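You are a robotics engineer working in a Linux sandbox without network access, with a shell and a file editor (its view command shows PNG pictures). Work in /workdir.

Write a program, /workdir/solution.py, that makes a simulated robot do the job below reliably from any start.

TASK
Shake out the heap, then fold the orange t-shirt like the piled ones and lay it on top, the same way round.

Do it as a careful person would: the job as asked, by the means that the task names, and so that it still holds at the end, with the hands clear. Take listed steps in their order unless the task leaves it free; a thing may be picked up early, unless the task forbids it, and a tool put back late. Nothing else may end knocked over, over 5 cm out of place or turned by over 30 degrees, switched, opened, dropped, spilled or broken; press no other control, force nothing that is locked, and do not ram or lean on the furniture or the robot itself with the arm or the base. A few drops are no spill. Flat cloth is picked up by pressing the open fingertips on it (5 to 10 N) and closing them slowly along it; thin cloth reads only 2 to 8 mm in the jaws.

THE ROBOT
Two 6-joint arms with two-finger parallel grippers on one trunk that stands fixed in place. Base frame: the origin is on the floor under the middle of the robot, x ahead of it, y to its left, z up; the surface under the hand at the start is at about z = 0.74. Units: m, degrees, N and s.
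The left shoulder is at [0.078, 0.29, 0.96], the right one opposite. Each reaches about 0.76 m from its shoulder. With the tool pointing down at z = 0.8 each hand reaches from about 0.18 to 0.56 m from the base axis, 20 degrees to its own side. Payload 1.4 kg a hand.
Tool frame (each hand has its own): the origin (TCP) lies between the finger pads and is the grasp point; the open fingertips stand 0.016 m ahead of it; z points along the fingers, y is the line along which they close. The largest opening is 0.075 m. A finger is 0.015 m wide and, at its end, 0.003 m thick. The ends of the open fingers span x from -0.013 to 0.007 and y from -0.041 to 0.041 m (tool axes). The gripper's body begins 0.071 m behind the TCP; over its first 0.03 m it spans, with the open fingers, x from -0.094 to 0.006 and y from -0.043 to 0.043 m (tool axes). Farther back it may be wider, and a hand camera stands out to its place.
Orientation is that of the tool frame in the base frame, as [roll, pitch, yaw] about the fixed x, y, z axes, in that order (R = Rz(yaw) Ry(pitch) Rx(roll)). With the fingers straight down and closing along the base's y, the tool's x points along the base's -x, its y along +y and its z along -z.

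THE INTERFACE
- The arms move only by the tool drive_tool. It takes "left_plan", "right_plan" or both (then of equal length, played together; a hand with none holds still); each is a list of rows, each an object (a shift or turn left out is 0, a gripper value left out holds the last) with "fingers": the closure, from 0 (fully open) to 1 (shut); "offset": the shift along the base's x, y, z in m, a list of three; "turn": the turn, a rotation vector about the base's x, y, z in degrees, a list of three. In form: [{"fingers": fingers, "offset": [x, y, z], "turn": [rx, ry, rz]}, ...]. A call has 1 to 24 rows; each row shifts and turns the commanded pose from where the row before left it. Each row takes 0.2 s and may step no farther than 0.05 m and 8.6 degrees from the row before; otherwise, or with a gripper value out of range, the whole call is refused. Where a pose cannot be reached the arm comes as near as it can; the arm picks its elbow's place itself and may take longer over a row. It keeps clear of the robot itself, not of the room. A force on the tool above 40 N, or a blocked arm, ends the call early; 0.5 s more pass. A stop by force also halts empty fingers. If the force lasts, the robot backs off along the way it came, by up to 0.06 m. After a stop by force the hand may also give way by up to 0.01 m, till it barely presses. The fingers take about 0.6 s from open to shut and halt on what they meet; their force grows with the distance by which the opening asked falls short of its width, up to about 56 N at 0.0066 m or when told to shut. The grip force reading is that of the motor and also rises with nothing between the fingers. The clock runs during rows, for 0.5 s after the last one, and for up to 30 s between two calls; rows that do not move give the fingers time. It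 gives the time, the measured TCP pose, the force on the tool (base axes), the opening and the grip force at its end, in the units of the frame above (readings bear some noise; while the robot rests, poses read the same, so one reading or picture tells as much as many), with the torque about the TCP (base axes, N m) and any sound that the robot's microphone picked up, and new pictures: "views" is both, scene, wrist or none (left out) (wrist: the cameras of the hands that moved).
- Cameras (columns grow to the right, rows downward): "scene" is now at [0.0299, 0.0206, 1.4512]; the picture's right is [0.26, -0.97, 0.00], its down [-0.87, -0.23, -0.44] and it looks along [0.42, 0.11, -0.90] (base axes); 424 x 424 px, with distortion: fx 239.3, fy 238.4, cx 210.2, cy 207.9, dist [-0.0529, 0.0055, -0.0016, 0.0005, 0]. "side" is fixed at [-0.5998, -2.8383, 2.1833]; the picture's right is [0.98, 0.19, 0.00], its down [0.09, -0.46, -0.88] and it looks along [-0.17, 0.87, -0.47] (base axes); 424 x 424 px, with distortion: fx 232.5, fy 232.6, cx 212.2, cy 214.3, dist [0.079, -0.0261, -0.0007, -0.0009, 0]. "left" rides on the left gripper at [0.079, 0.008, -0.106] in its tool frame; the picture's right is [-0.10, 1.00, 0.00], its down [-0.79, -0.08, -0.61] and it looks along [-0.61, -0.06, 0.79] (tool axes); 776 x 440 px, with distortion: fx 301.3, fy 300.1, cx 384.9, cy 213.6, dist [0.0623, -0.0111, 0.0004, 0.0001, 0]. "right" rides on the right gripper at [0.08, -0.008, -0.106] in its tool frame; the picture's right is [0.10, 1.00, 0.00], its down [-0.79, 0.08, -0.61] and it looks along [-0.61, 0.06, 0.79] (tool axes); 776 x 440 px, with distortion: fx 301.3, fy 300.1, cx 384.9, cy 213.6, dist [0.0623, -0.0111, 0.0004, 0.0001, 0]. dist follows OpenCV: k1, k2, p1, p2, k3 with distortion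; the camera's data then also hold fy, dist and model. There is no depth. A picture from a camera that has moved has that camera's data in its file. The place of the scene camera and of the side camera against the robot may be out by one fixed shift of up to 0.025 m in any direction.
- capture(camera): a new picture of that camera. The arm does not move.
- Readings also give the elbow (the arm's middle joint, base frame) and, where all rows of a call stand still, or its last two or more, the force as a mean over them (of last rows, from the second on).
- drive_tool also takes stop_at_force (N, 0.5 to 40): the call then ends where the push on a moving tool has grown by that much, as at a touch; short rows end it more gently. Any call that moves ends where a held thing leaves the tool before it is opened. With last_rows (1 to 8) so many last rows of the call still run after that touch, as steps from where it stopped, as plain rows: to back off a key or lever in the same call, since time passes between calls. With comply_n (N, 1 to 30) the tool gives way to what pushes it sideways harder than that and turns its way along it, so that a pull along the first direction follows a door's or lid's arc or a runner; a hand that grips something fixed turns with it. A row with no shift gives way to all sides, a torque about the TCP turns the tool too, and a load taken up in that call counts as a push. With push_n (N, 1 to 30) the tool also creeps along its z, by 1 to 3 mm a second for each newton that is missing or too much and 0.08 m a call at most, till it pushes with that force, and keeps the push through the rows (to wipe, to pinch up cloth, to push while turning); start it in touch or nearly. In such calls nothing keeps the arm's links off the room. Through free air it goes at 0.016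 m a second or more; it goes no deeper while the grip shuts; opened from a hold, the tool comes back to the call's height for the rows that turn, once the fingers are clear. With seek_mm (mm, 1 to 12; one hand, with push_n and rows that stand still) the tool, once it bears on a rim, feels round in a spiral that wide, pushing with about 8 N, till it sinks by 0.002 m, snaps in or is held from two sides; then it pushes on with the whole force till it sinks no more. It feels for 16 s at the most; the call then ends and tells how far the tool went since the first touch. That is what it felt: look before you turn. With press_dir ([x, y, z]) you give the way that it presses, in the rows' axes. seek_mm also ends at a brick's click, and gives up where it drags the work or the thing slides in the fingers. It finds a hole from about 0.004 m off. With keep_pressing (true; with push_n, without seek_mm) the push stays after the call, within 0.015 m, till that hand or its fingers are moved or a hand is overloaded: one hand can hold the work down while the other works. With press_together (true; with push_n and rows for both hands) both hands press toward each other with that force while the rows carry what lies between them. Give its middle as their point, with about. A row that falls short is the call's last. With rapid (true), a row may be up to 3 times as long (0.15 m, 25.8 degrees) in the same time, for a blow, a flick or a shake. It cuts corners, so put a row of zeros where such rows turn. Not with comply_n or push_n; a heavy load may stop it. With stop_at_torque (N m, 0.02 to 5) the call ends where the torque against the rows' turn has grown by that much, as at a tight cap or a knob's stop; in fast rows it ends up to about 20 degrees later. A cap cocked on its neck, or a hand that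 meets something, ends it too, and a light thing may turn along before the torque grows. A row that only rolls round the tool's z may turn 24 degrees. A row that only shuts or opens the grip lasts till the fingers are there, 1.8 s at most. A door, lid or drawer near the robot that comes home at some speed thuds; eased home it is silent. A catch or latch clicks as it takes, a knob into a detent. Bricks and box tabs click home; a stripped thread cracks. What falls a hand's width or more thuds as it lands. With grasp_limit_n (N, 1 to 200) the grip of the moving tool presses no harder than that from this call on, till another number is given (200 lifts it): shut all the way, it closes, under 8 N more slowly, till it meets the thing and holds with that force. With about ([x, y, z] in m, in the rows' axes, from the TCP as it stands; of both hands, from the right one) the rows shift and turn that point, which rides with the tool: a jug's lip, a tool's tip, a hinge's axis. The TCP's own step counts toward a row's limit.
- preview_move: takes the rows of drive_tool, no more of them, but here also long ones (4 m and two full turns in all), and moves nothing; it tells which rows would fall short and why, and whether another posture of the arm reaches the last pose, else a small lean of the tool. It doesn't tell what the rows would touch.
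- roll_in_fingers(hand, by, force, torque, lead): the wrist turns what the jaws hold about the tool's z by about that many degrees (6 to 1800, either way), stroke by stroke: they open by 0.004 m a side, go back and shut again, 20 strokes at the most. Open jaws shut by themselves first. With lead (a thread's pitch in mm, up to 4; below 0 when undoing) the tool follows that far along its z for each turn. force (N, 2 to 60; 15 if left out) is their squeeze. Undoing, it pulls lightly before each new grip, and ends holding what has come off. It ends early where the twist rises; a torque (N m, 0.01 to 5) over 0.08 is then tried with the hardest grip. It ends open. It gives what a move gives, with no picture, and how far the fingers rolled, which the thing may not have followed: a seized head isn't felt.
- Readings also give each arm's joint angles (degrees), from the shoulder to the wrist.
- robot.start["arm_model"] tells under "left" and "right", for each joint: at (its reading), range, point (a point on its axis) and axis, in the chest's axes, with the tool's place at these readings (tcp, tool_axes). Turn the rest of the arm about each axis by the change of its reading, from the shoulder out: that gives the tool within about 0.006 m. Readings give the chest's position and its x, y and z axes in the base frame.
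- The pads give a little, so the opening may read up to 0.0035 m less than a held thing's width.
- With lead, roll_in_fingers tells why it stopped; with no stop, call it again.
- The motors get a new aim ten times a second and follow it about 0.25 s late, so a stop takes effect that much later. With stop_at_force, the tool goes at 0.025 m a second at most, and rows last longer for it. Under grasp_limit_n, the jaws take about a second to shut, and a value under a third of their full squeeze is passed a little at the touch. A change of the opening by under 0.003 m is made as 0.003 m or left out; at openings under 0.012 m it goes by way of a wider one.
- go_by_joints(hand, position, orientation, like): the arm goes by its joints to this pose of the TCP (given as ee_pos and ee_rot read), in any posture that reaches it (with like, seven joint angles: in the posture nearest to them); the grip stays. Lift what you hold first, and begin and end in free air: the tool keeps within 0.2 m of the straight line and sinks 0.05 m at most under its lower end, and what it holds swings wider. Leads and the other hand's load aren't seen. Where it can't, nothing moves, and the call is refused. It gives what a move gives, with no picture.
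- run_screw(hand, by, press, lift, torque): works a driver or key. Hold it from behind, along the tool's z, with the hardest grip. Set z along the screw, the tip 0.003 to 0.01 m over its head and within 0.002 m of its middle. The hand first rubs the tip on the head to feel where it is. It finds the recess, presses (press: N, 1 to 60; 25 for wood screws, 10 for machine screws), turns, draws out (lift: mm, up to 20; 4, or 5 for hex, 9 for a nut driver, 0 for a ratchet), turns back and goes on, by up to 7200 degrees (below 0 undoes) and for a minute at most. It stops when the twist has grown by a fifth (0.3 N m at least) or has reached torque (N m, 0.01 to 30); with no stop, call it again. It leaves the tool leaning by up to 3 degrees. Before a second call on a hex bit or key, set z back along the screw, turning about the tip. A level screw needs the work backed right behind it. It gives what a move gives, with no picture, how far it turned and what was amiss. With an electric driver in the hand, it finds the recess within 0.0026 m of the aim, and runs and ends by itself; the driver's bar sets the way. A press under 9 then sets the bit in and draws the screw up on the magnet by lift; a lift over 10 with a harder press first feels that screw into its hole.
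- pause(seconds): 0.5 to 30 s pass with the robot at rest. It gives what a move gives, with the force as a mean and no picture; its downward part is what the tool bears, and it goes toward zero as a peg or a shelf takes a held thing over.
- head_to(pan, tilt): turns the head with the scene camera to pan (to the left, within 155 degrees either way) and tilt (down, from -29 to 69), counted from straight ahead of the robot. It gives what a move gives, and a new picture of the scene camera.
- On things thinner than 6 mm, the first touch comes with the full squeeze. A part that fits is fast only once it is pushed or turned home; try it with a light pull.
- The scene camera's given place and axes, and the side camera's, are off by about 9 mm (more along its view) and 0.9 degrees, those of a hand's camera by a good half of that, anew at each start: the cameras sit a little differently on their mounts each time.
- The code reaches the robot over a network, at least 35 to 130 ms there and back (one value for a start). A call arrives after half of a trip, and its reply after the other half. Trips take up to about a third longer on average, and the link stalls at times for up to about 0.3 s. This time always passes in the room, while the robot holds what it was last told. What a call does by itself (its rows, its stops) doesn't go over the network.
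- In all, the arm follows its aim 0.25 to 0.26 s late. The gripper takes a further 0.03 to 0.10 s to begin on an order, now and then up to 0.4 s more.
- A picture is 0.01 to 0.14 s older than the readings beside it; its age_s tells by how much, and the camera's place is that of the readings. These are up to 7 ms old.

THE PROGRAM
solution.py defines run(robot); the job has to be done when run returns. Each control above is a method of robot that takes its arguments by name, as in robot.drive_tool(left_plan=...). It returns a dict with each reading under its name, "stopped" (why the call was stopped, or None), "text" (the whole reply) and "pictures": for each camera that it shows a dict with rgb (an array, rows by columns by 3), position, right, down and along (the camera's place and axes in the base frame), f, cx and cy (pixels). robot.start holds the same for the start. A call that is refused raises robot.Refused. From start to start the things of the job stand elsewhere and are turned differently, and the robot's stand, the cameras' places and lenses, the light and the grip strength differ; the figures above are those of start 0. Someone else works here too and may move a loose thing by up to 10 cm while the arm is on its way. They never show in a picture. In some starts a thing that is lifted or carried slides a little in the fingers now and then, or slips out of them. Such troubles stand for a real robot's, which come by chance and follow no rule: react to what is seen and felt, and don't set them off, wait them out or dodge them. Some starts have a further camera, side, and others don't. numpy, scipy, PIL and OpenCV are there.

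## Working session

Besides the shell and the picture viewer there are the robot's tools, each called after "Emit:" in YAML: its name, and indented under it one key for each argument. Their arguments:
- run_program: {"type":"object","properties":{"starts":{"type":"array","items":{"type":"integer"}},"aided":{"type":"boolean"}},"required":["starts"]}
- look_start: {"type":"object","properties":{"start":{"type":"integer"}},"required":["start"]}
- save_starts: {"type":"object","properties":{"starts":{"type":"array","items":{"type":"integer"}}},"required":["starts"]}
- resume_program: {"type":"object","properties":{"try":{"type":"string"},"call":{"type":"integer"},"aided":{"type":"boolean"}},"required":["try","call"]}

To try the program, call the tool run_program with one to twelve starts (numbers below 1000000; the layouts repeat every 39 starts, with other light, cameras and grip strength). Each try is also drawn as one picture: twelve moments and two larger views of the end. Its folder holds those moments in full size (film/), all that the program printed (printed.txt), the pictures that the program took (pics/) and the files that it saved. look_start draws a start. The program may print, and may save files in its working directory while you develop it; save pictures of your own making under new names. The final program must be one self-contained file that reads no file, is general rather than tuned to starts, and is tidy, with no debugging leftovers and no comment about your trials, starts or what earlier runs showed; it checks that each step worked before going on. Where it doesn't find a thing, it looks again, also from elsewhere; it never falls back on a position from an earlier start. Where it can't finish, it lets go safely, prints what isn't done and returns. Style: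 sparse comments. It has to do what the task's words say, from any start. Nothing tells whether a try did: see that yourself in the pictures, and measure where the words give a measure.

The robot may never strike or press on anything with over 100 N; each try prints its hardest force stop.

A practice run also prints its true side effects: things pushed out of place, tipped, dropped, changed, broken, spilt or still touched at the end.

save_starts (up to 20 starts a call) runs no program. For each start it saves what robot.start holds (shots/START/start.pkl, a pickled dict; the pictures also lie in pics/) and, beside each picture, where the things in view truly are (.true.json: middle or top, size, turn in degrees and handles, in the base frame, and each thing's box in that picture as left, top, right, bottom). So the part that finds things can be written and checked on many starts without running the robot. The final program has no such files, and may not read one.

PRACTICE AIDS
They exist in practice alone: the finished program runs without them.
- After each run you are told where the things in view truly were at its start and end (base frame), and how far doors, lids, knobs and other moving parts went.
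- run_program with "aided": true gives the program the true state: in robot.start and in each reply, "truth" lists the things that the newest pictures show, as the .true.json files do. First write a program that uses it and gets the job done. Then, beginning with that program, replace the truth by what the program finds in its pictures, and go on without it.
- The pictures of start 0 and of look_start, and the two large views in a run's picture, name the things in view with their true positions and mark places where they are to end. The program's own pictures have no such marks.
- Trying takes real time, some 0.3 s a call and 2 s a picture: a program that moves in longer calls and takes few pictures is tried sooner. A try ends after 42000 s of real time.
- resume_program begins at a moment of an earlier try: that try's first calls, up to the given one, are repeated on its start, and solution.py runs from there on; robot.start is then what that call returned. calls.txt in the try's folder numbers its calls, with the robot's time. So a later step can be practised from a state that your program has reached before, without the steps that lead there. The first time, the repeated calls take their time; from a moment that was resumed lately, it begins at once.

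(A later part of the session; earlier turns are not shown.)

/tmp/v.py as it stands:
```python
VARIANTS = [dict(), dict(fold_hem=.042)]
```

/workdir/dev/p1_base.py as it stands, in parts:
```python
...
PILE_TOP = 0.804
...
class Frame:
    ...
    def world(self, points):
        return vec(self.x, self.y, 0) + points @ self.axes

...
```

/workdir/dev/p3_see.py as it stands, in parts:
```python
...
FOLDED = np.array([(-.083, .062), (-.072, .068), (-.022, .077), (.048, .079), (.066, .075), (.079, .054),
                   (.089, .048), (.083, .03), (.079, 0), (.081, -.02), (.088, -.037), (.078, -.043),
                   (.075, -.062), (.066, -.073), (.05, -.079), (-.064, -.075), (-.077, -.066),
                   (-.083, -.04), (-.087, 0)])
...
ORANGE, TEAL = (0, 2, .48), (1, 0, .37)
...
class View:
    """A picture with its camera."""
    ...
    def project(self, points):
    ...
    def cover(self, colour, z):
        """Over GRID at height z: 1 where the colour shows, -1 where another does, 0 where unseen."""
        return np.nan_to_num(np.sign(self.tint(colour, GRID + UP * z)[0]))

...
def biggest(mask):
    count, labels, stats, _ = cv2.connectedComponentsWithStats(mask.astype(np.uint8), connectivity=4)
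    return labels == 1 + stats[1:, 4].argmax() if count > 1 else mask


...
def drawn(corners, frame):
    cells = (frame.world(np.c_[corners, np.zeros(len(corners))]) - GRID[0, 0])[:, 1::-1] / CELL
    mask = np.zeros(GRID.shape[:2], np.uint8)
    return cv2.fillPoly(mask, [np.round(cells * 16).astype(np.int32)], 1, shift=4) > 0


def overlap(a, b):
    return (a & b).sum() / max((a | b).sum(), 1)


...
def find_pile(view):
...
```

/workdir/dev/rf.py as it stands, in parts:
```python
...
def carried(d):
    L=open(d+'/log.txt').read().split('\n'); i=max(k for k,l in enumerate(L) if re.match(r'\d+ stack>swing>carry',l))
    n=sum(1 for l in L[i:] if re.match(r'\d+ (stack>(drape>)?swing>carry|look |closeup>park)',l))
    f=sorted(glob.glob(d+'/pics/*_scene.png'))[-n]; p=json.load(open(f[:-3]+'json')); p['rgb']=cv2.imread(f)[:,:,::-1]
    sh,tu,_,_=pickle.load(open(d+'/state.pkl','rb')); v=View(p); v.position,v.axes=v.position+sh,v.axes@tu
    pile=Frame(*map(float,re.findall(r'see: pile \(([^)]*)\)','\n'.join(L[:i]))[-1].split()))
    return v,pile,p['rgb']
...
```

View /workdir/m.png

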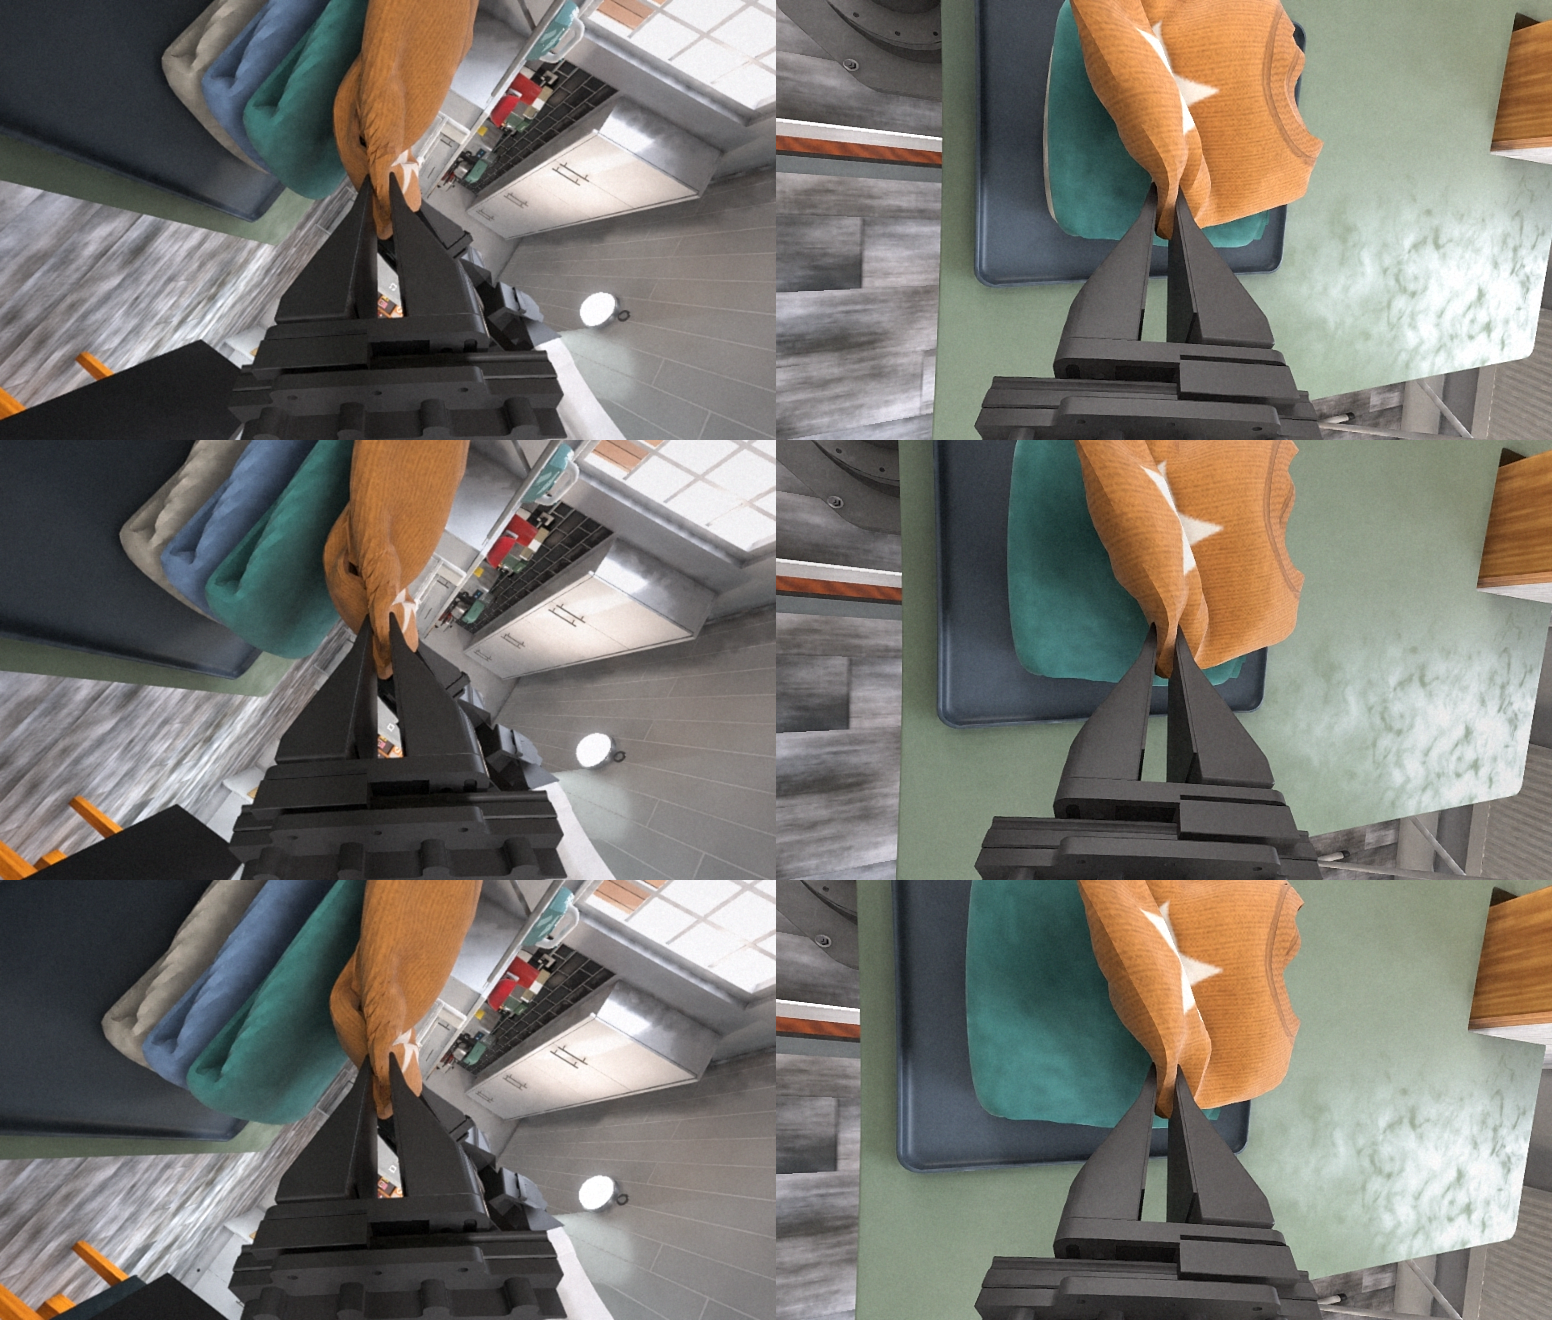

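```bash
cd /workdir; cat dev/p3_see.py
```

```text
# ---------------------------------------------------------------- sight

def outline(corners, z, step=.005):
    """Points along a closed line of (along, across) corners, and the normals on its left."""
    points, normals = [], []
    for a, b in zip(corners, np.roll(corners, -1, 0)):
        length = np.linalg.norm(b - a)
        count = max(1, int(length / step))
        points += [[*(a + (b - a) * (i + .5) / count), z] for i in range(count)]
        normals += [vec(a[1] - b[1], b[0] - a[0], 0) / length] * count
    return np.array(points), np.array(normals)


def joined(*outlines):
    return tuple(np.vstack(parts) for parts in zip(*outlines))


# The shirt's frame has its origin in the star on the chest.
HEM, NECK, COLLAR, HALF_WIDTH = -.219, .125, .141, .135
HALF = [(HEM, .135), (-.015, .135), (-.03, .169), (.045, .216), (.103, .113), (.13, .056), (.141, .047),
        (.129, .025)]
SHIRT = np.array(HALF + [(NECK, 0)] + [(a, -b) for a, b in HALF[::-1]])
BACK = SHIRT * (-1, 1)
HALVED = np.maximum(BACK, (-1, -.08))
STAR = np.array([unit(36 * i)[:2] * (.016 if i % 2 else .04) for i in range(10)])
FOLDED = np.array([(-.083, .062), (-.072, .068), (-.022, .077), (.048, .079), (.066, .075), (.079, .054),
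                   (.089, .048), (.083, .03), (.079, 0), (.081, -.02), (.088, -.037), (.078, -.043),
                   (.075, -.062), (.066, -.073), (.05, -.079), (-.064, -.075), (-.077, -.066),
                   (-.083, -.04), (-.087, 0)])
FLAT_EDGES = joined(outline(SHIRT, TABLE + .004), outline(STAR, TABLE + .007))
PILE_EDGES = outline(FOLDED, PILE_TOP - .01)
NEAR_EDGES = tuple(part[PILE_EDGES[0][:, 0] < -.065] for part in PILE_EDGES)
# A colour is its strong channel, its weak one and the least log ratio of the two.
ORANGE, TEAL = (0, 2, .48), (1, 0, .37)
CELL = .002
GRID = np.stack(np.meshgrid(np.arange(.05, .81, CELL), np.arange(-.64, .6, CELL), [0.], indexing='ij'),
                -1)[:, :, 0]
# The ways in which the shirt can lie.
HEAP, FACE_UP, FACE_DOWN, ONE_SIDE_IN, STRIP, PACKET, PILED = range(7)


class View:
    """A picture with its camera."""

    def __init__(self, picture):
        self.position = np.array(picture['position'], float)
        self.axes = np.array([picture[key] for key in ('right', 'down', 'along')], float).T
        self.focal = vec(picture['f'], picture.get('fy', picture['f']))
        self.centre = vec(picture['cx'], picture['cy'])
        self.lens = picture.get('dist', np.zeros(5))
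        self.rgb = cv2.GaussianBlur(picture['rgb'].astype(np.float32), (0, 0), .6) + 3

    def moved(self, change, pivot):
        view, rotation = copy.copy(self), turn(change[3:])
        view.position = pivot + rotation @ (self.position - pivot) + change[:3]
        view.axes = rotation @ self.axes
        return view

    def project(self, points):
        seen = (points - self.position) @ self.axes
        x, y = np.moveaxis(seen[..., :2] / np.maximum(seen[..., 2:], 1e-3), -1, 0)
        k1, k2, p1, p2 = self.lens[:4]
        r = np.minimum(x * x + y * y, 3)
        gain = 1 + k1 * r + k2 * r * r
        return self.centre + self.focal * np.stack([x * gain + 2 * p1 * x * y + p2 * (r + 2 * x * x),
                                                    y * gain + 2 * p2 * x * y + p1 * (r + 2 * y * y)], -1)

    def sample(self, points):
        pixels = self.project(points).astype(np.float32)
        return cv2.remap(self.rgb, pixels, None, cv2.INTER_LINEAR, borderValue=(np.nan,) * 3)

    def tint(self, colour, points):
        """By how much the colour passes its test at the points, allowing for glare, and its chroma."""
        rgb = self.sample(points)
        strong, weak = rgb[..., colour[0]], rgb[..., colour[1]]
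        return np.log(strong / weak) + np.clip(strong / 130 - 1.83, 0, 1) - colour[2], strong - weak

    def cover(self, colour, z):
        """Over GRID at height z: 1 where the colour shows, -1 where another does, 0 where unseen."""
        return np.nan_to_num(np.sign(self.tint(colour, GRID + UP * z)[0]))

    def hide(self, balls):
        """Blanks what these balls of an arm may cover."""
        hidden = np.zeros(self.rgb.shape[:2], np.uint8)
        sizes = (RADII + .015) * self.focal[0] / ((balls - self.position) @ self.axes[:, 2])
        for centre, size in zip(self.project(balls), sizes):
            cv2.circle(hidden, centre.round().astype(int).tolist(), int(np.clip(size, 1, 200)), 1, -1)
        self.rgb[hidden > 0] = np.nan

    def ends(self, colour, points, normals, reach):
        """Where the colour ends along each normal: which were found, and how far out."""
        offsets = np.linspace(-reach, reach, 41)
        level, chroma = self.tint(colour, points[:, None] + normals[:, None] * offsets[:, None])
        width = int(np.clip(.05 / reach, 2, 8))
        crossing = (level[:, :-2 * width] > 0) & (level[:, 2 * width:] < 0)
        drop = np.where(crossing, np.nan_to_num(chroma[:, :-2 * width] - chroma[:, 2 * width:]), 0)
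        middle = offsets[width:-width]
        best = middle[(drop * (1 - .5 * np.abs(middle) / reach)).argmax(1)]
        weight = np.maximum(drop, 0) ** 2 * (np.abs(middle - best[:, None]) < .004)
        return drop.max(1) > 12, (weight @ middle) / (weight.sum(1) + 1e-9)

    def edges(self, colour, points, normals, reach):
        """The same ends in the picture: which were found, their pixels, the pixel normals."""
        found, offsets = self.ends(colour, points, normals, reach)
        spots = points + normals * offsets[:, None]
        pixels = self.project(spots)
        tangent = self.project(spots + np.cross(UP, normals) * 1e-3) - pixels
        return found, pixels[found], (tangent[:, ::-1] * vec(1, -1) / np.sqrt(dot(tangent, tangent)))[found]


class HandCamera:
    """A hand's camera, set right on its mount by the open fingertips that it shows."""

    def __init__(self, picture, tip, attitude, opening):
        view, ends, seen = View(picture), self.ends(tip, attitude, opening), []
        for column, row in view.project(ends).round().astype(int):
            patch = view.rgb[row - 45:row + 45, column - 35:column + 35]
            behind, finger = np.median(patch[:8].reshape(-1, 3), 0), patch[-8:].reshape(-1, 3)
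            finger = finger[np.argsort(finger.sum(1))[:100]].mean(0)
            dark = biggest((patch - (behind + finger) / 2) @ (behind - finger) < 0)
            top = dark.any(1).argmax()
            seen.append([column - 35 + np.nonzero(dark[top:top + 3])[1].mean(), row - 45 + top] if top
                        else [np.nan] * 2)
        self.shift = np.zeros(3)
        if np.isfinite(seen).all():
            fit = least_squares(lambda x: np.r_[(view.project(ends - attitude @ x * .005) - seen).ravel(), x],
                                np.zeros(3))
            if fit.cost < 15:
                self.shift = fit.x * .005

    @staticmethod
    def ends(tip, attitude, opening):
        return tip + np.outer([-1, 1], attitude[:, 1] * (opening / 2 + .0025)) + attitude[:, 0] * .004

    def view(self, picture, tip, attitude, opening):
        """The picture's view, with the gripper blanked."""
        view = View(picture)
        view.position += attitude @ self.shift
        rows, columns = np.indices(view.rgb.shape[:2])
        flare = 1.3 if opening > .02 else .85
        for (column, row), outward in zip(view.project(self.ends(tip, attitude, opening)), (-1, 1)):
            down, out = rows - row + 8, (columns - column) * outward
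            view.rgb[(down > 120) | (down > 0) & (out > -12 - .15 * down) & (out < 10 + flare * down)] = np.nan
        return view


def biggest(mask):
    count, labels, stats, _ = cv2.connectedComponentsWithStats(mask.astype(np.uint8), connectivity=4)
    return labels == 1 + stats[1:, 4].argmax() if count > 1 else mask


def island(mask):
    """The biggest patch that does not run out over the border, as woodwork and floor do."""
    _, labels = cv2.connectedComponents(np.pad(mask, 1, constant_values=True).astype(np.uint8), connectivity=4)
    return biggest(mask & (labels != labels[0, 0])[1:-1, 1:-1])


def drawn(corners, frame):
    cells = (frame.world(np.c_[corners, np.zeros(len(corners))]) - GRID[0, 0])[:, 1::-1] / CELL
    mask = np.zeros(GRID.shape[:2], np.uint8)
    return cv2.fillPoly(mask, [np.round(cells * 16).astype(np.int32)], 1, shift=4) > 0


def overlap(a, b):
    return (a & b).sum() / max((a | b).sum(), 1)


def adjust(views, things, reaches=(.02, .012, .008, .006), freedom=(.03, .03, 10)):
    """Fits cameras and things to the edges seen.

    views: (view, pivot, spread of its six errors); things: (colour, edges, frame).
    """
    def state(x):
        cameras, places = x[:6 * len(views)].reshape(-1, 6), x[6 * len(views):].reshape(-1, 3)
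        return ([view.moved(c * spread, pivot) for (view, pivot, spread), c in zip(views, cameras)],
                [frame.moved(*(p * freedom)) for (_, _, frame), p in zip(things, places)])

    def misfit(x):
        cameras, frames = state(x)
        return np.concatenate([x] + [
            dot(cameras[i].project(frames[j].world(things[j][1][0][found])) - pixels, normals)[:, 0]
            * 200 / cameras[i].rgb.shape[1] for i, j, (found, pixels, normals) in matches])

    x = np.zeros(6 * len(views) + 3 * len(things))
    for reach in reaches:
        cameras, frames = state(x)
        matches = [(i, j, camera.edges(colour, frames[j].world(points), normals @ frames[j].axes, reach))
                   for i, camera in enumerate(cameras) for j, (colour, (points, normals), _) in enumerate(things)]
        x = least_squares(misfit, x, loss='soft_l1', xtol=1e-3, max_nfev=12).x
    return state(x)


def locate(view, colour, edges, frame, reaches=(.02, .012, .008, .006)):
    return adjust([(view, view.position, np.zeros(6))], [(colour, edges, frame)], reaches)[1][0]


def silhouette(points, normals, eye, radius):
    """Where the eye sees a rounded edge end, without the far stretches that it only grazes."""
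    rays = points - eye
    slant = dot(rays, normals) / -rays[:, 2:]
    keep = slant[:, 0] < 1
    return (points + normals * radius * (np.hypot(slant, 1) - 1))[keep], normals[keep]


def best_turn(mask, corners, middle):
    angle = max(range(-180, 180, 4), key=lambda a: overlap(mask, drawn(corners, Frame(*middle[:2], a))))
    return Frame(*middle[:2], angle)


def collar_shading(view, frame):
    """How uneven the pile's top looks where the frame puts the collar."""
    along, across = np.meshgrid(np.arange(.015, .066, .003), np.arange(-.036, .037, .003))
    shade = np.log(view.sample(frame.world(np.dstack([along, across, 0 * along + PILE_TOP]))).sum(-1))
    return np.nan_to_num(np.abs(cv2.Laplacian(cv2.GaussianBlur(shade, (0, 0), 1), -1))[2:-2, 2:-2]).mean()


def find_pile(view):
    top = biggest(view.cover(TEAL, PILE_TOP - .01) > 0)
    if not .018 < top.sum() * CELL ** 2 < .032:
        return None
    rough = best_turn(top, FOLDED, GRID[top].mean(0))
    rough = max((rough.moved(angle=angle) for angle in (0, 90, 180, -90)), key=lambda f: collar_shading(view, f))
    pile = locate(view, TEAL, PILE_EDGES, rough)
    return Frame(pile.x, pile.y, (pile.angle + 180) % 360 - 180)


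def find_star(view, pile):
    """Where the star of the shirt on the pile lies in the pile's frame, or None if it does not show."""
    z = PILE_TOP + .031
    rgb, orange = view.sample(GRID + UP * z), (view.cover(ORANGE, z) > 0) & drawn(1.2 * FOLDED, pile)
    if not orange.any():
        return None
    seen = np.where(orange, -1., rgb[..., 2] > .5 * np.median(rgb[orange, 0]))

    def pattern(frame):
        return 2. * drawn(.95 * STAR, frame) - drawn(1.4 * STAR, frame)

    star = pile(0, 0) + offset_between(pattern(pile), seen)
    found = pattern(Frame(*star[:2], pile.angle))
    return pile.local(star)[:2] if seen[found > 0].mean() - seen[found < 0].mean() > .5 else None


def shoulder_slope(view, pile, middle):
    """How steeply the far edge of the shirt on the pile rises toward the right, or None if it does not show."""
    across = np.linspace(-.055, .055, 21)
    points = np.array([pile(.075, middle + b, PILE_TOP + .016) for b in across])
    found, offsets = view.ends(ORANGE, points, points * 0 + pile.axes[0], .045)
    return -theilslopes(offsets[found], across[found])[0] if found.sum() > 10 else None


class Shirt:
    """What a view shows of the shirt on the table."""

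    def __init__(self, view):
        # The smaller its outline, the more layers it has and the higher its edges lie.
        area = island(view.cover(ORANGE, TABLE + .007) > 0).sum() * CELL ** 2
        self.view, self.rise = view, .013 if area < .035 else .005 if area < .056 else 0
        self.cloth = island(view.cover(ORANGE, TABLE + .007 + self.rise) > 0)
        self.mask = binary_fill_holes(self.cloth)
        self.area = self.mask.sum() * CELL ** 2
        star = biggest(self.mask & ~self.cloth)
        self.star = GRID[star].mean(0) if .0009 < star.sum() * CELL ** 2 < .003 else None

    def state(self, angle):
        """How it lies, if a folded body is turned nearly by angle."""
        if self.star is not None:
            return FACE_UP if self.spread() else HEAP
        if not self.rise:
            back = self.face_down()
            if self.edge(back, .16, 1) - self.edge(back, .16, -1) > .22:
                return FACE_DOWN if overlap(self.mask, drawn(BACK, back)) > .72 else HEAP
            return ONE_SIDE_IN if overlap(self.mask, drawn(HALVED, self.half_folded(angle))) > .72 else HEAP
        _, length, width = self.box(angle)
        if self.area < .85 * 4 * length * width or not .05 < width < .095:
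            return HEAP
        return STRIP if length > .145 else PACKET if .07 < length < .11 else HEAP

    def spread(self):
        """Its frame if it lies open with the front up and the collar away from the robot."""
        if self.star is None:
            return None
        frame = locate(self.view, ORANGE, FLAT_EDGES, best_turn(self.mask, SHIRT, self.star))
        return frame if overlap(self.mask, drawn(SHIRT, frame)) > .75 and abs(frame.angle) < 50 else None

    def face_down(self):
        """Its frame, with the first axis toward the hem, when the collar is toward the robot."""
        frames = [self.cover_by(BACK, angle) for angle in range(-19, 30, 3)]
        return self.refit(max(frames, key=lambda frame: overlap(self.mask, drawn(BACK, frame))))

    def half_folded(self, angle):
        """The same frame, turned nearly by angle, when the right side is folded in."""
        return self.refit(self.cover_by(HALVED, angle), -1)

    def cover_by(self, corners, angle):
        """The frame at that angle in which these corners cover it best."""
        frame = Frame(.4, 0, angle)
        frame = Frame(*(frame(0, 0) + GRID[self.mask].mean(0) - GRID[drawn(corners, frame)].mean(0))[:2], angle)
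        return Frame(*(frame(0, 0) + offset_between(drawn(corners, frame) * 1., self.mask * 1.))[:2], angle)

    def refit(self, back, folded=0):
        """The frame of the face-down shirt, fitted to its body's edges except on the folded side."""
        points, normals = outline(SHIRT, TABLE + .004)
        keep = (points[:, 0] > -.19) & (np.abs(points[:, 1]) < .136) & (-points[:, 1] * folded < .06)
        return locate(self.view, ORANGE, (points[keep], normals[keep]), back.moved(angle=180)).moved(angle=-180)

    def changed(self, view):
        """The share of its area by which a later view differs, apart from a margin along its outline."""
        cover = view.cover(ORANGE, TABLE + .007 + self.rise)
        gone = (cover < 0) & (distance_transform_edt(self.cloth) > 5)
        come = island(cover > 0) & (distance_transform_edt(~self.mask) > 5)
        return max(gone.sum(), come.sum()) / self.mask.sum()

    def rim(self):
        """The points and normals of its outline."""
        contours, _ = cv2.findContours(self.mask.astype(np.uint8), cv2.RETR_EXTERNAL, cv2.CHAIN_APPROX_NONE)
        corners = cv2.approxPolyDP(max(contours, key=len), 1, True)[::-1, 0]
        points, normals = outline(GRID[corners[:, 1], corners[:, 0], :2], TABLE + .004 + self.rise)
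        return points + normals * CELL / 2, normals

    def align(self, view, tip):
        """The view of a hand with a fingertip on the table at tip, moved to agree with this one, and how well."""
        drop = UP * (TABLE + .002 - tip[2])
        view, tip = view.moved(np.r_[drop, 0, 0, 0], tip), tip + drop
        near = view.cover(ORANGE, TABLE + .004 + self.rise) * (np.linalg.norm(GRID[..., :2] - tip[:2], axis=-1) < .08)
        shift = -offset_between(self.mask * 2. - 1, near)
        rim = self.rim()
        if self.rise:
            rim = silhouette(*rim, view.position + shift, .6 * self.rise)
        view = adjust([(view.moved(np.r_[shift, 0, 0, 0], tip), tip + shift, vec(.01, .01, .001, 4, 4, 4))],
                      [(ORANGE, rim, Frame(0, 0, 0))], (.03, .025, .02, .012, .008), 0)[0][0]
        seen = np.isfinite(view.sample(rim[0] + rim[1] * vec(-.006, .006)[:, None, None])).all((0, 2))
        return view, view.edges(ORANGE, *rim, .006)[0][seen].mean() if seen.any() else 0

    def corners(self, bearing):
        """The frame midway between two grips that lie far out at that bearing to each side, and half their distance."""
        points, normals = self.rim()
        spots = (points - normals * .012)[::2]
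        ahead, across, _ = np.moveaxis(spots[:, None] - spots, -1, 0)
        beyond = np.abs(spots[:, 0] - spots[:, 0].clip(.27, .62))
        left, right = (spots @ unit(side * bearing) - 5 * beyond for side in (1, -1))
        score = left[:, None] + right - (np.abs(ahead) > .45 * across) - (across < .08) - (across > .28)
        left, right = spots[list(np.unravel_index(score.argmax(), score.shape))]
        x, y, _ = left - right
        return Frame(*(left + right)[:2] / 2, np.degrees(np.arctan2(-x, y))), max(np.hypot(x, y) / 2, .045)

    def follow(self, view, back, side, expected):
        """Where the frame back has gone in a later view, going by the outline of the side left lying."""
        points, normals = self.rim()
        points, normals = back.local(points), normals @ back.axes.T
        keep = side * points[:, 1] < np.where(points[:, 0] < -.1, .03, -.02)
        return locate(view, ORANGE, (points[keep], normals[keep]), expected, (.03, .02, .012, .008))

    def cuff(self, back, side):
        """The outermost point of a sleeve."""
        cells = back.local(GRID[self.mask])[:, :2]
        cells = cells[cells[:, 0] < .03]
        return cells[side * cells[:, 1] >= np.percentile(side * cells[:, 1], 99.7)].mean(0)

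    def shoulder(self, back, side, widest, inset):
        """A place that far inside the upper seam of a sleeve, as far out as the sleeve allows."""
        across = side * min(widest, abs(self.cuff(back, side)[1]) - .017)
        return vec(self.reach(back, across, -1) + .004 + inset * .87, across - side * inset * .5)

    def edge(self, frame, along, side):
        """How far the cloth goes to that side at this place on the first axis."""
        return self.reach(frame.moved(angle=90), -along, side)

    def reach(self, frame, across, sign):
        """How far the cloth goes toward the collar (sign 1) or the hem (sign -1) on that line."""
        cells = frame.local(GRID[self.mask])
        along = cells[np.abs(cells[:, 1] - across) < .008, 0] * sign
        return sign * np.percentile(along, 99.5) if len(along) else 0.

    def box(self, angle):
        """The middle of the folded shirt, turned nearly by angle, with its half length and half width."""
        cells = GRID[self.mask]
        frame = Frame(*cells.mean(0)[:2], angle)
        for _ in range(3):
            local = frame.local(cells)
            stations = np.linspace(*np.percentile(local[:, 0], [12, 85]), 9)
            sides = np.array([np.percentile(local[np.abs(local[:, 0] - a) < .006, 1], [0, 100]) for a in stations])
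            slope, across = np.polyfit(stations, sides.mean(1), 1)
            ends = np.percentile(local[np.abs(local[:, 1]) < .06, 0], [.3, 99.7])
            frame = frame.moved(ends.mean(), across, np.degrees(slope))
        return frame, np.ptp(ends) / 2, np.diff(sides).mean() / 2


def offset_between(first, second, reach=35):
    """How far the second cover of GRID puts a thing from where the first one does."""
    score = cv2.matchTemplate(first.astype(np.float32), second[reach:-reach, reach:-reach].astype(np.float32),
                              cv2.TM_CCORR)
    shifts = reach - np.stack(np.indices(score.shape), -1).reshape(-1, 2)
    return np.r_[shifts[(score.ravel() - .3 * dot(shifts, shifts)[:, 0]).argmax()] * CELL, 0]
```

```bash
cd /workdir; cat dev/ee.py; echo ------; cat dev/pk5.py; echo -----; cat dev/mk.sh; cat dev/bk.sh; ls dev
```

```text
# ee.py dirs : end corners in the true pile frame
import sys,re,numpy as np,ast
sys.path.insert(0,'/workdir/dev'); from sv import *
def g(T,k): return np.array(ast.literal_eval(re.search(k+r' (\[\[.*?\]\]|\[.*?\])',T).group(1)))
for d in sys.argv[1:]:
    L=open(d+'/log.txt').read().split('\n'); T=[l for l in L if ' T c' in l]
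    if not T: continue
    l=T[-1]; p=Frame(*map(float,re.findall(r'pile \(([^)]*)\) corners','\n'.join(T))[-1].split()))
    c=p.local(g(l,'corners'))[:,:2]*1e3
    land=[' '.join(x.split('landing')[1].split()) for x in L if '  landing' in x]
    print(d[5:].replace('_start','/'),'c',(p.local(g(l,' c'))[:2]*1e3).round(),'neck',(p.local(g(l,'neck'))[:2]*1e3).round(),'al',c[:,0].min().round(),c[:,0].max().round(),'ac',c[:,1].min().round(),c[:,1].max().round(),*land)
------
import sys, pickle, glob
exec(''.join(open('/workdir/dev/'+f).read() for f in ('p1_base.py','p2_arm.py','p3_see.py','p4_job.py')))
sys.path.insert(0,'/workdir/dev'); import vis
def tr(T):
    o=[t for t in T if 'orange' in t['name']][0]; p=[t for t in T if 'teal' in t['name']]
    return o,(Frame(*p[0]['centre'][:2],p[0]['yaw']+90) if p else None)
R=[]
for f in sys.argv[1:]:
    d=pickle.load(open(f,'rb')); pile=Frame(*d['pile']); P=tr(d['during'])[1] or pile
    o=tr(d['during'])[0]; n=P.local(np.array(o['neck'])); c=P.local(np.array(o['centre']))
    cam=HandCamera.__new__(HandCamera); cam.shift=d['shift']; v0=cam.view(*d['sight']); tip=d['sight'][1]
    v=adjust([(v0,tip,vec(.006,.006,.003,3,3,3))],[(TEAL,NEAR_EDGES,pile)],freedom=0)[0][0]
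    s=find_star(v,pile)
    name=f.split('runs/')[-1][:-4].replace('/peek',':').replace('_start','/')
    if s is None: print(name,'none'); continue
    sl=shoulder_slope(v,pile,s[1]); t=np.nan if sl is None else sl-SQUARE_SLOPE
    rot=np.arctan2(*(n-c)[1::-1])
    print('%-10s ahead %4.0f (%4.0f) aside %4.0f (%4.0f) turn %5.2f (%5.2f) neck %4.0f'%(name,(s[0]-STAR_ON_PILE[0])*1e3,c[0]*1e3,(s[1]-STAR_ON_PILE[1])*650,c[1]*1e3,t,rot,n[1]*1e3)); R.append([s[0]-STAR_ON_PILE[0],c[0],(s[1]-STAR_ON_PILE[1])*.65,c[1],t,rot])
R=np.array(R); R=R[np.isfinite(R).all(1)]
for i in (0,2,4): w=np.polyfit(R[:,i],R[:,i+1],1); print(w.round(3),(np.polyval(w,R[:,i])-R[:,i+1]).std().round(4))
-----
#!/bin/bash
cd /workdir; cat dev/p1_base.py dev/p2_arm.py dev/p3_see.py dev/p4_job.py > solution.py
[ "$1" = final ] || cat dev/dbg.py $@ >> solution.py
python3 -m py_compile solution.py && wc -l solution.py
#!/bin/bash
cd /workdir/dev; cp p2_arm.py p2_$1.py; cp p3_see.py p3_$1.py; cp p4_job.py p4_$1.py; ./mk.sh dev/v.py
ac.py
an.py
bk.sh
ck.py
cl.py
co.py
col.py
cr.py
cs.py
dbg.py
dr.py
dry.py
dry2.py
dry3.py
e1.py
e10.py
e11.py
e12.py
e13.py
e2.py
e3.py
e4.py
e5.py
e6.py
e7.py
e8.py
e9.py
ee.py
en.py
ep.py
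ev.py
fd.py
fin.py
fitc.py
fitc2.py
fitk.py
fl.py
fo.py
fr.py
fw.py
ga.py
gg.py
gp.py
gq.py
grips.npy
gv.py
hc.py
hg.py
hm.py
js.py
kin.py
l1.py
la.py
ld.py
le.py
le2.py
le3.py
lib0.py
lib1.py
lib2.py
lw.py
lw2.py
ly.py
mk.sh
mont.py
mp.py
oc.py
p1_base.py
p2_035.py
p2_040.py
p2_042.py
p2_047.py
p2_048.py
p2_049.py
p2_050.py
p2_051.py
p2_052.py
p2_054.py
p2_058.py
p2_059.py
p2_060.py
p2_061.py
p2_062.py
p2_063.py
p2_064.py
p2_arm.py
p2_old.py
p3_035.py
p3_040.py
p3_047.py
p3_048.py
p3_049.py
p3_050.py
p3_051.py
p3_052.py
p3_054.py
p3_058.py
p3_059.py
p3_060.py
p3_061.py
p3_062.py
p3_063.py
p3_064.py
p3_old.py
p3_see.py
p4_023.py
p4_035.py
p4_038.py
p4_040.py
p4_042.py
p4_043.py
p4_044.py
p4_047.py
p4_048.py
p4_049.py
p4_050.py
p4_051.py
p4_052.py
p4_054.py
p4_058.py
p4_059.py
p4_060.py
p4_061.py
p4_062.py
p4_063.py
p4_064.py
p4_hang.py
p4_job.py
p4_old.py
pk.sh
pk2.py
pk3.py
pk4.py
pk5.py
pk6.py
pk7.py
pp.py
probe.py
ps.py
reach.py
reach2.py
reach3.py
rf.py
rg.py
rs.py
sc.py
sd.py
seq.py
sm.py
st.py
sv.py
sz.py
t1.py
t2.py
t3.py
t4.py
t5.py
tops.py
tpl.py
v.py
vis.py
wd.py
wfit.py
wp.py
wv.py
x.py
x_037.py
x_wide.py
```

```bash
cd /workdir; cat > dev/fin.py <<'E'
# fin.py run starts... : end views of final-build runs
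import sys,glob,json
exec(''.join(open('/workdir/dev/'+f).read() for f in ('p1_base.py','p2_arm.py','p3_see.py','p4_job.py')))
from PIL import Image
def load(f):
    p=json.load(open(f[:-4]+'.json')); p['rgb']=np.array(Image.open(f).convert('RGB')); return p
run=sys.argv[1]; tiles=[]
for s in sys.argv[2:]:
    d=f'/workdir/runs/{run}_start{s}'
    fs=sorted(glob.glob(d+'/pics/*_scene.png'))
    last=load(fs[-1]); v=View(last); v.rgb=last['rgb'].astype(np.float32)
    pile=None
    for f in fs[1:-2][::-1]:
        p=load(f)
        if np.allclose(p['along'],last['along'],atol=.01):
            w=View(p); q=find_pile(w)
            if q and overlap(biggest(w.cover(TEAL,PILE_TOP-.01)>0),drawn(FOLDED,q))>.88: pile=q; break
    if pile is None: pile=find_pile(View(load(fs[2])))
    n=320; r=.13
    a,b=np.meshgrid(np.linspace(r,-r,n),np.linspace(r,-r,n),indexing='ij')
    px=v.project(pile.world(np.dstack([a,b,0*a+.815]))).astype(np.float32)
    im=np.clip(cv2.remap(v.rgb,px,None,cv2.INTER_CUBIC),0,255).astype(np.uint8)
    cv2.polylines(im,[np.round((r-FOLDED[:,::-1])/(2*r)*(n-1)).astype(np.int32)],True,(0,255,255),1)
    F=np.array(Image.open(d+'/film.png').convert('RGB'))[618:980,960:1280]
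    F=cv2.resize(F,(283,320))
    t=np.hstack([im,F]); cv2.putText(t,s,(4,20),0,.7,(255,255,0),2); tiles.append(t)
while len(tiles)%3: tiles.append(tiles[0]*0)
Image.fromarray(np.vstack([np.hstack(tiles[i:i+3]) for i in range(0,len(tiles),3)])).save('/workdir/m.png')
E
python dev/fin.py 064 32 33 34 35 36 37 38 405 406 408 410 416
```

```text
(no output)
```

View /workdir/m.png

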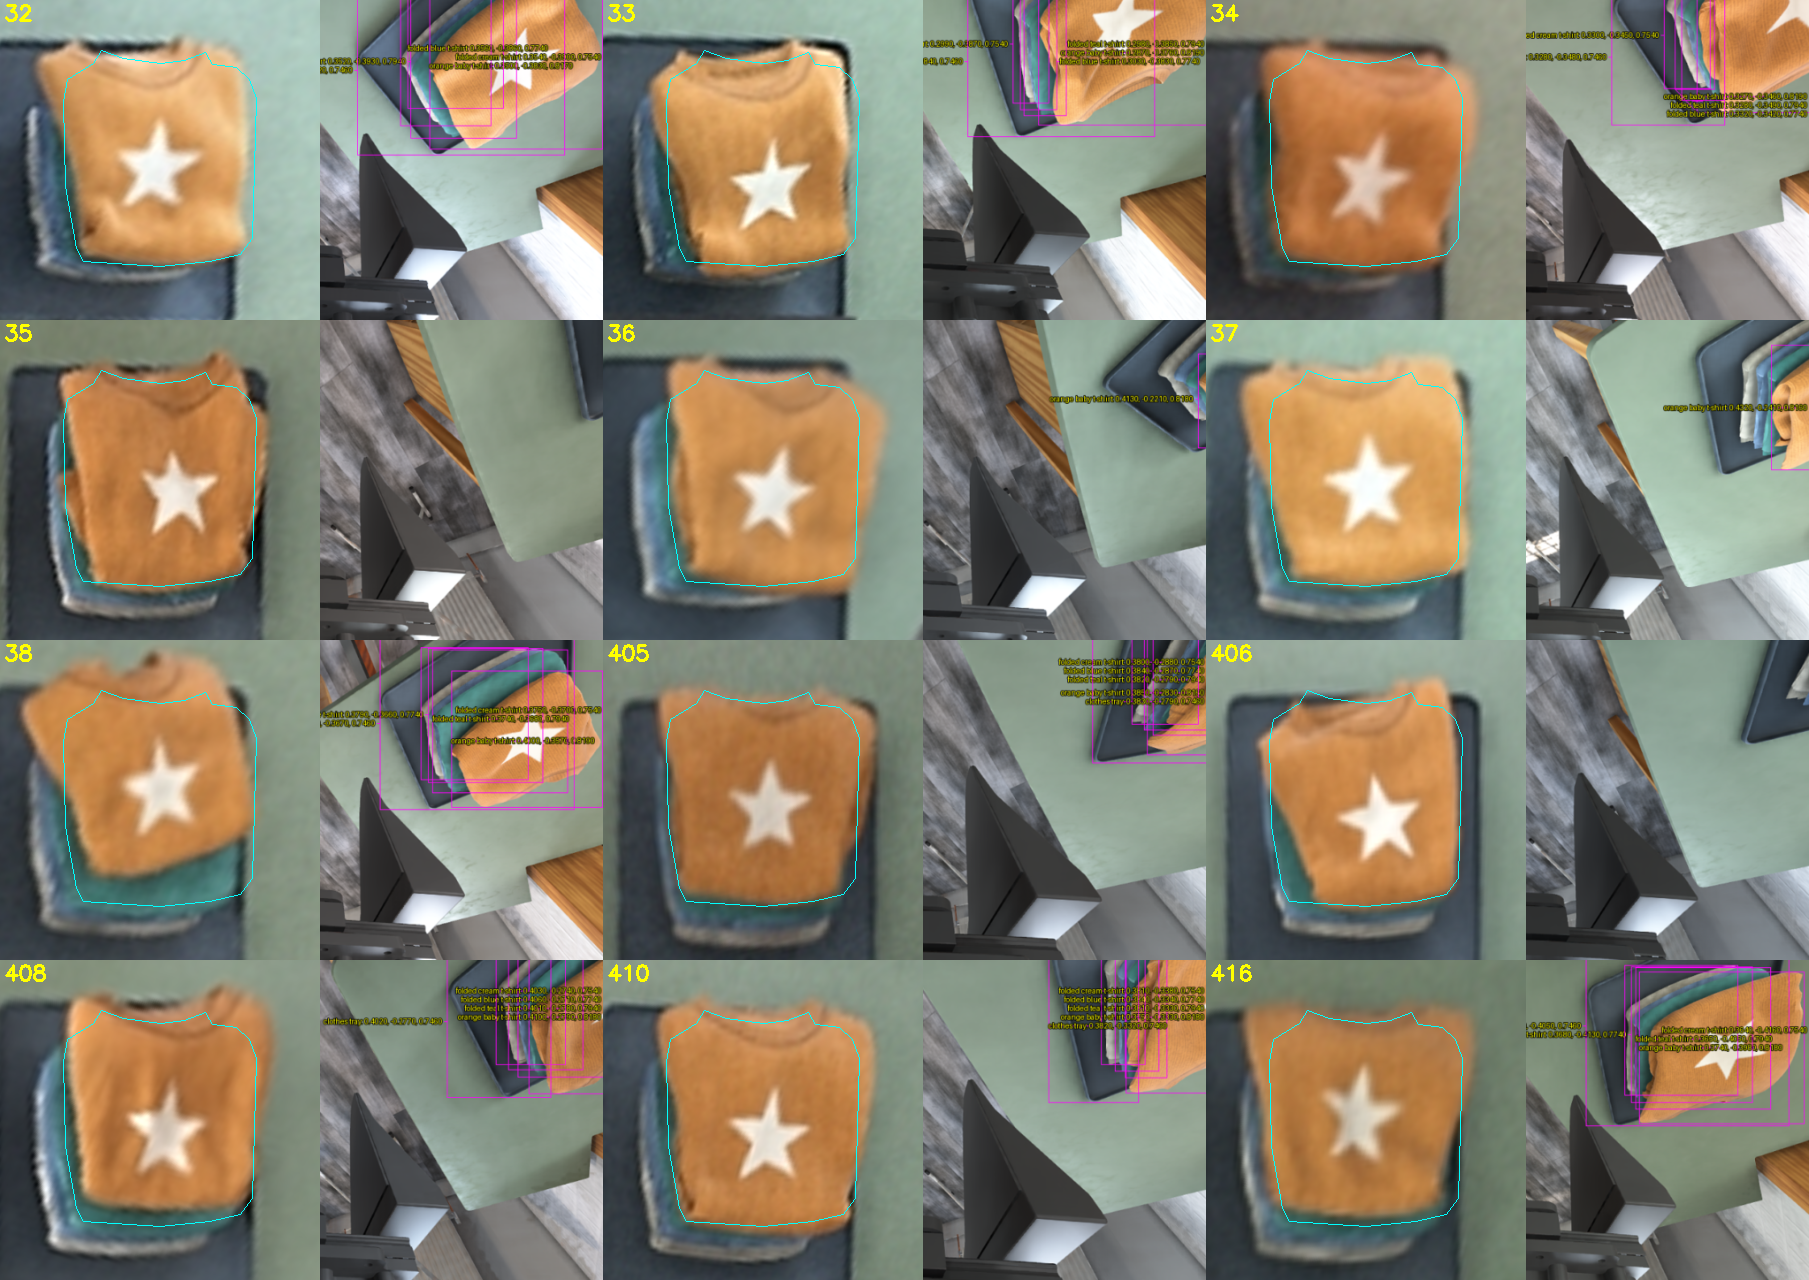

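```bash
cd /workdir; python dev/ee.py runs/062_* runs/063_* | cut -c1-170; cat dev/v.py | head -80; cat dev/dbg.py | head -80
```

```text
062/237 c [-4.  1.] neck [92.  6.] al -89.0 94.0 ac -75.0 97.0 [-19. 0. -41.] [3. 1. 3.]
062/246 c [-12.   2.] neck [87. -6.] al -93.0 88.0 ac -68.0 78.0 [ -6. -4. -172.] [ 4. -2. -63.]
062/274 c [-1. -0.] neck [ 93. -13.] al -86.0 99.0 ac -82.0 64.0 [ 0. 3. -210.]
062/277 c [-11.   1.] neck [85.  6.] al -95.0 77.0 ac -88.0 83.0 [ 16. 9. -138.]
062/281 c [-10.   1.] neck [83. -6.] al -95.0 87.0 ac -68.0 75.0 [ 3. -11. -294.] [ 6. -4. -62.]
062/284 c [-13.   5.] neck [85. 13.] al -95.0 80.0 ac -68.0 101.0 [-12. 12. 62.] [ 2. 4. 61.]
062/286 c [4. 1.] neck [89. -2.] al -75.0 85.0 ac -78.0 83.0 [-20. 0. 256.] [ 2. -1. -10.]
062/290 c [-2. -0.] neck [95. -1.] al -82.0 92.0 ac -80.0 85.0 [ 1. 2. -356.] [-5. -0. 14.]
062/296 c [2. 5.] neck [97. 16.] al -86.0 103.0 ac -72.0 92.0 [-13. 4. -11.] [ 4. -0. 61.]
062/302 c [-0.  3.] neck [ 90. -14.] al -76.0 80.0 ac -81.0 72.0 [ -4. -5. -295.] [ -1. -3. -162.] [ -0. -0. -70.]
062/303 c [-5.  0.] neck [95. -1.] al -88.0 87.0 ac -79.0 78.0 [-15. 6. -34.] [ 7. 0. -79.]
062/304 c [ 6. -0.] neck [90. 33.] al -79.0 99.0 ac -65.0 80.0 [-20. 0. 80.] [-20. 9. 202.] [ 36. 3. 164.]
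063/248 c [5. 2.] neck [95.  9.] al -77.0 89.0 ac -85.0 89.0 [-20. 0. 34.] [ 12. 5. -72.]
063/303 c [-17.   8.] neck [92. 16.] al -103.0 97.0 ac -63.0 93.0 [ 9. 13. -118.]
063/304 c [-3.  2.] neck [93.  0.] al -82.0 96.0 ac -69.0 70.0 [ -7. -1. 308.] [-10. 3. 75.] [ 4. 3. 41.]
063/312 c [-16.  -1.] neck [ 78. -17.] al -96.0 73.0 ac -87.0 69.0 [ -14. -1. -329.] [ -8. -2. -322.] [ 1. -2. -196.]
063/314 c [ -3. -11.] neck [97. -5.] al -86.0 92.0 ac -84.0 72.0 [ 20. 1. -306.] [ 16. -3. -59.]
063/315 c [-20.   5.] neck [69. 12.] al -106.0 72.0 ac -76.0 96.0 [-20. 2. 228.] [ 14. 6. 110.] [14. 4. 4.]
063/317 c [-19.  -6.] neck [71.  2.] al -102.0 67.0 ac -77.0 85.0 [ -3. 1. -45.]
063/318 c [-15.  -1.] neck [80. 18.] al -98.0 82.0 ac -70.0 91.0 [-2. 1. 53.]
063/319 c [ 9. 23.] neck [94. -5.] al -80.0 107.0 ac -76.0 89.0 [-10. 5. 218.] [ -5. 8. 200.] [ 2. 1. 14.]
063/322 c [-17.  -2.] neck [86. -1.] al -95.0 79.0 ac -77.0 77.0 [-6. -1. 35.]
063/323 c [-7. -2.] neck [92. -2.] al -91.0 86.0 ac -79.0 81.0 [ 12. 8. -192.]
063/324 c [-25.   5.] neck [64. 23.] al -99.0 79.0 ac -66.0 91.0 [ -6. -0. 186.]
NL = [0]
sight0 = Arms.sight
def sight(self, hand):
    s = sight0(self, hand); self.last_sight = s; self.last_truth = self.reading.get('truth'); return s
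Arms.sight = sight
land1 = Job.landing
def landing(self):
    NL[0] += 1; f = land1(self)
    pickle.dump(dict(sight=self.arms.last_sight, shift=self.cameras['right'].shift, pile=(self.pile.x, self.pile.y, self.pile.angle), during=self.arms.last_truth, scene=None, wrist=f), open('peek%d.pkl' % NL[0], 'wb'))
    return f
Job.landing = landing


# ================================================================ development only
import os, time, traceback, pickle
START = int(os.getcwd().split('start')[-1].split('_')[0]) if 'start' in os.getcwd() else 0
LOG = open('log.txt', 'w')
def log(*a): print(*a, file=LOG, flush=True)
def truth_frames(T):
    o = [t for t in T if 'orange' in t['name']]; p = [t for t in T if 'teal' in t['name']]
    return (o[0] if o else None), (Frame(*p[0]['centre'][:2], p[0]['yaw'] + 90) if p else None)
def fs(f): return 'None' if f is None else '(%.3f %.3f %.1f)' % (f.x, f.y, f.angle)
class Spy:
    def __init__(s, robot): s.robot = robot; s.start = robot.start; s.Refused = robot.Refused; s.t0 = time.time(); s.job = None; s.n = 0; s.T = robot.start.get('truth')
    def __getattr__(s, name):
        def call(**k):
            fr = [f.name for f in traceback.extract_stack()[:-1] if f.name not in ('<module>', 'run', 'run0', 'play', 'go', '<listcomp>', 'see', 'attempt', 'shake_and_lay')]
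            fr = fr[fr.index('do') + 1:] if 'do' in fr else fr[-3:]
            tag = '>'.join(fr)
            if name == 'drive_tool' and 'views' not in k:
                for key, v in SPY_VIEWS.items():
                    if tag.startswith(key[0]) and key[1] in tag: k['views'] = v
            r = getattr(s.robot, name)(**k); s.n += 1
            line = '%03d %-28s t=%.0f/%.0f' % (s.n, tag, r.get('time', 0), time.time() - s.t0)
            if name == 'drive_tool':
                for h in HANDS:
                    if h + '_plan' in k:
                        R = Rotation.from_euler('xyz', r[h + '_ee_rot'], degrees=True).as_matrix(); p = np.array(r[h + '_ee_pos']) + TIP * R[:, 2]
                        line += ' | %s %s e%s F%s g%.4f' % (h[0], p.round(3), ((p - s.job.arms.aim[h][0]) * 1e3).round().astype(int), np.round(r.get(h + '_mean force', r[h + '_force'])).astype(int), r[h + '_finger_gap'])
            log(line)
            if r.get('stopped') or 'short by' in r.get('text', ''):
                t = [l for l in r['text'].split('\n') if 'short by' in l or 'stopped in' in l]; log('   !!', t, [(r[h + '_ee_rot'], r[h + '_joint angles']) for h in HANDS]); print('!!', s.n, tag, str(t)[2:32])
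            if r.get('truth') and r.get('pictures'):
                s.T = r['truth']; o, p = truth_frames(s.T)
                if o: log('      T', 'c',  o['centre'], 'top', o['top_z'], 'open', o['lies_open'], 'neck', o['neck'], 'own', o['own_corners'], 'pile', fs(p), 'corners', o['corners'])
            return r
        return call
SPY_VIEWS = {('stack', 'swing'): 'scene', ('fold_hem', 'carry'): 'scene'}
see0 = Job.see
def see(self, scene):
    ok = see0(self, scene); pickle.dump(scene, open('see%03d.pkl' % self.robot.n, 'wb'), protocol=4) if 0 else np.savez_compressed('see%03d.npz' % self.robot.n, rgb=(scene.rgb - 3).round().clip(0, 255).astype(np.uint8), position=scene.position, axes=scene.axes, focal=scene.focal, centre=scene.centre, lens=scene.lens); sh = self.shirt; sp = sh.spread(); hv = None
    msg = 'see: pile %s state %d area %.4f' % (fs(self.pile), self.state, sh.area)
    if sp: msg += ' spread %s ov %.3f hem %s' % (fs(sp), overlap(sh.mask, drawn(SHIRT, sp)), [round(float(sh.reach(sp, a, -1)), 3) for a in (.1, 0, -.1)])
    if .01 < sh.area < .07 and self.state != PILED: bx = sh.box(8); msg += ' box %s %.3f x %.3f' % (fs(bx[0]), 2 * bx[1], 2 * bx[2])
    if hv: msg += ' halved %s fold %.3f slope %.2f hemtips %s' % (fs(hv[0]), hv[1], hv[2], [round(float(sh.reach(hv[0], a, 1)), 3) for a in (.125, -.125)])
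    if self.robot.T:
        o, p = truth_frames(self.robot.T); f = sp or (hv and hv[0])
        if p and self.pile: msg += ' | pile err %s %.1f' % ((p.local(self.pile(0, 0))[:2] * 1e3).round(), self.pile.angle - p.angle)
        if o and f: msg += ' neck %s open %.2f top %.3f hem %s' % ((f.local(np.array(o['neck']))[:2] * 1e3).round(), o['lies_open'], o['top_z'], (f.local(np.array(o['own_corners'][:2]))[:, :2] * 1e3).round().tolist())
    log('   ', msg)
    return ok
Job.see = see
init0 = Job.__init__
def init(self, robot): init0(self, robot); robot.job = self
Job.__init__ = init
run0 = run
def closeup(spy):
    job = spy.job; p = job.pile
    if spy.T: p = truth_frames(spy.T)[1] or p
    job.arms.travel(job.arms.arrange({'right': (p(-.03, 0, .92), facing(p.angle, -5))}), views='wrist', openings=[.075])
    job.arms.travel(job.arms.arrange({'right': (p(-.03, -.1, .89), facing(80, 20))}), views='wrist')
    job.arms.park(views='scene')
    pickle.dump((job.camera_shift, job.camera_turn), open('cam.pkl', 'wb'))
    o, p = truth_frames(spy.T or [])
    if o and p: print('END c', (p.local(np.array(o['centre']))[:2] * 1e3).round(), 'top', o['top_z'], 'neck', (p.local(np.array(o['neck']))[:2] * 1e3).round())
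def run(robot):
    spy = Spy(robot)
    run0(spy)
    if spy.job.state == PILED: closeup(spy)
stand0 = Job.standing
def standing(self, hand):
    t0 = time.process_time(); out = stand0(self, hand); tip, att = self.arms.pose(hand)
    log('       stand', hand, 'off', ((out[0] - tip) * 1e3).round(), 'rot(tool)', (att.T @ turn_between(att, out[1])).round(1), 'slope %.1f' % np.degrees(out[1][2, 1]), 'agree %.2f' % AG[0], 'at', out[0][:2].round(3), 'cpu %.1f' % (time.process_time() - t0))
    return out
Job.standing = standing
align0 = Shirt.align
NA = [0]; AG = [0]
def align(self, view, tip):
    out = align0(self, view, tip); im = np.ascontiguousarray(np.nan_to_num(view.rgb, nan=60).clip(0, 255).astype(np.uint8)[:, :, ::-1])
    for x, y in out[0].project(self.rim()[0]).clip(-9, 999): cv2.circle(im, (int(x), int(y)), 1, (255, 0, 0), -1)
    AG[0] = out[1]; NA[0] += 1; cv2.imwrite('al%02d.jpg' % NA[0], im[:350]); return out
```

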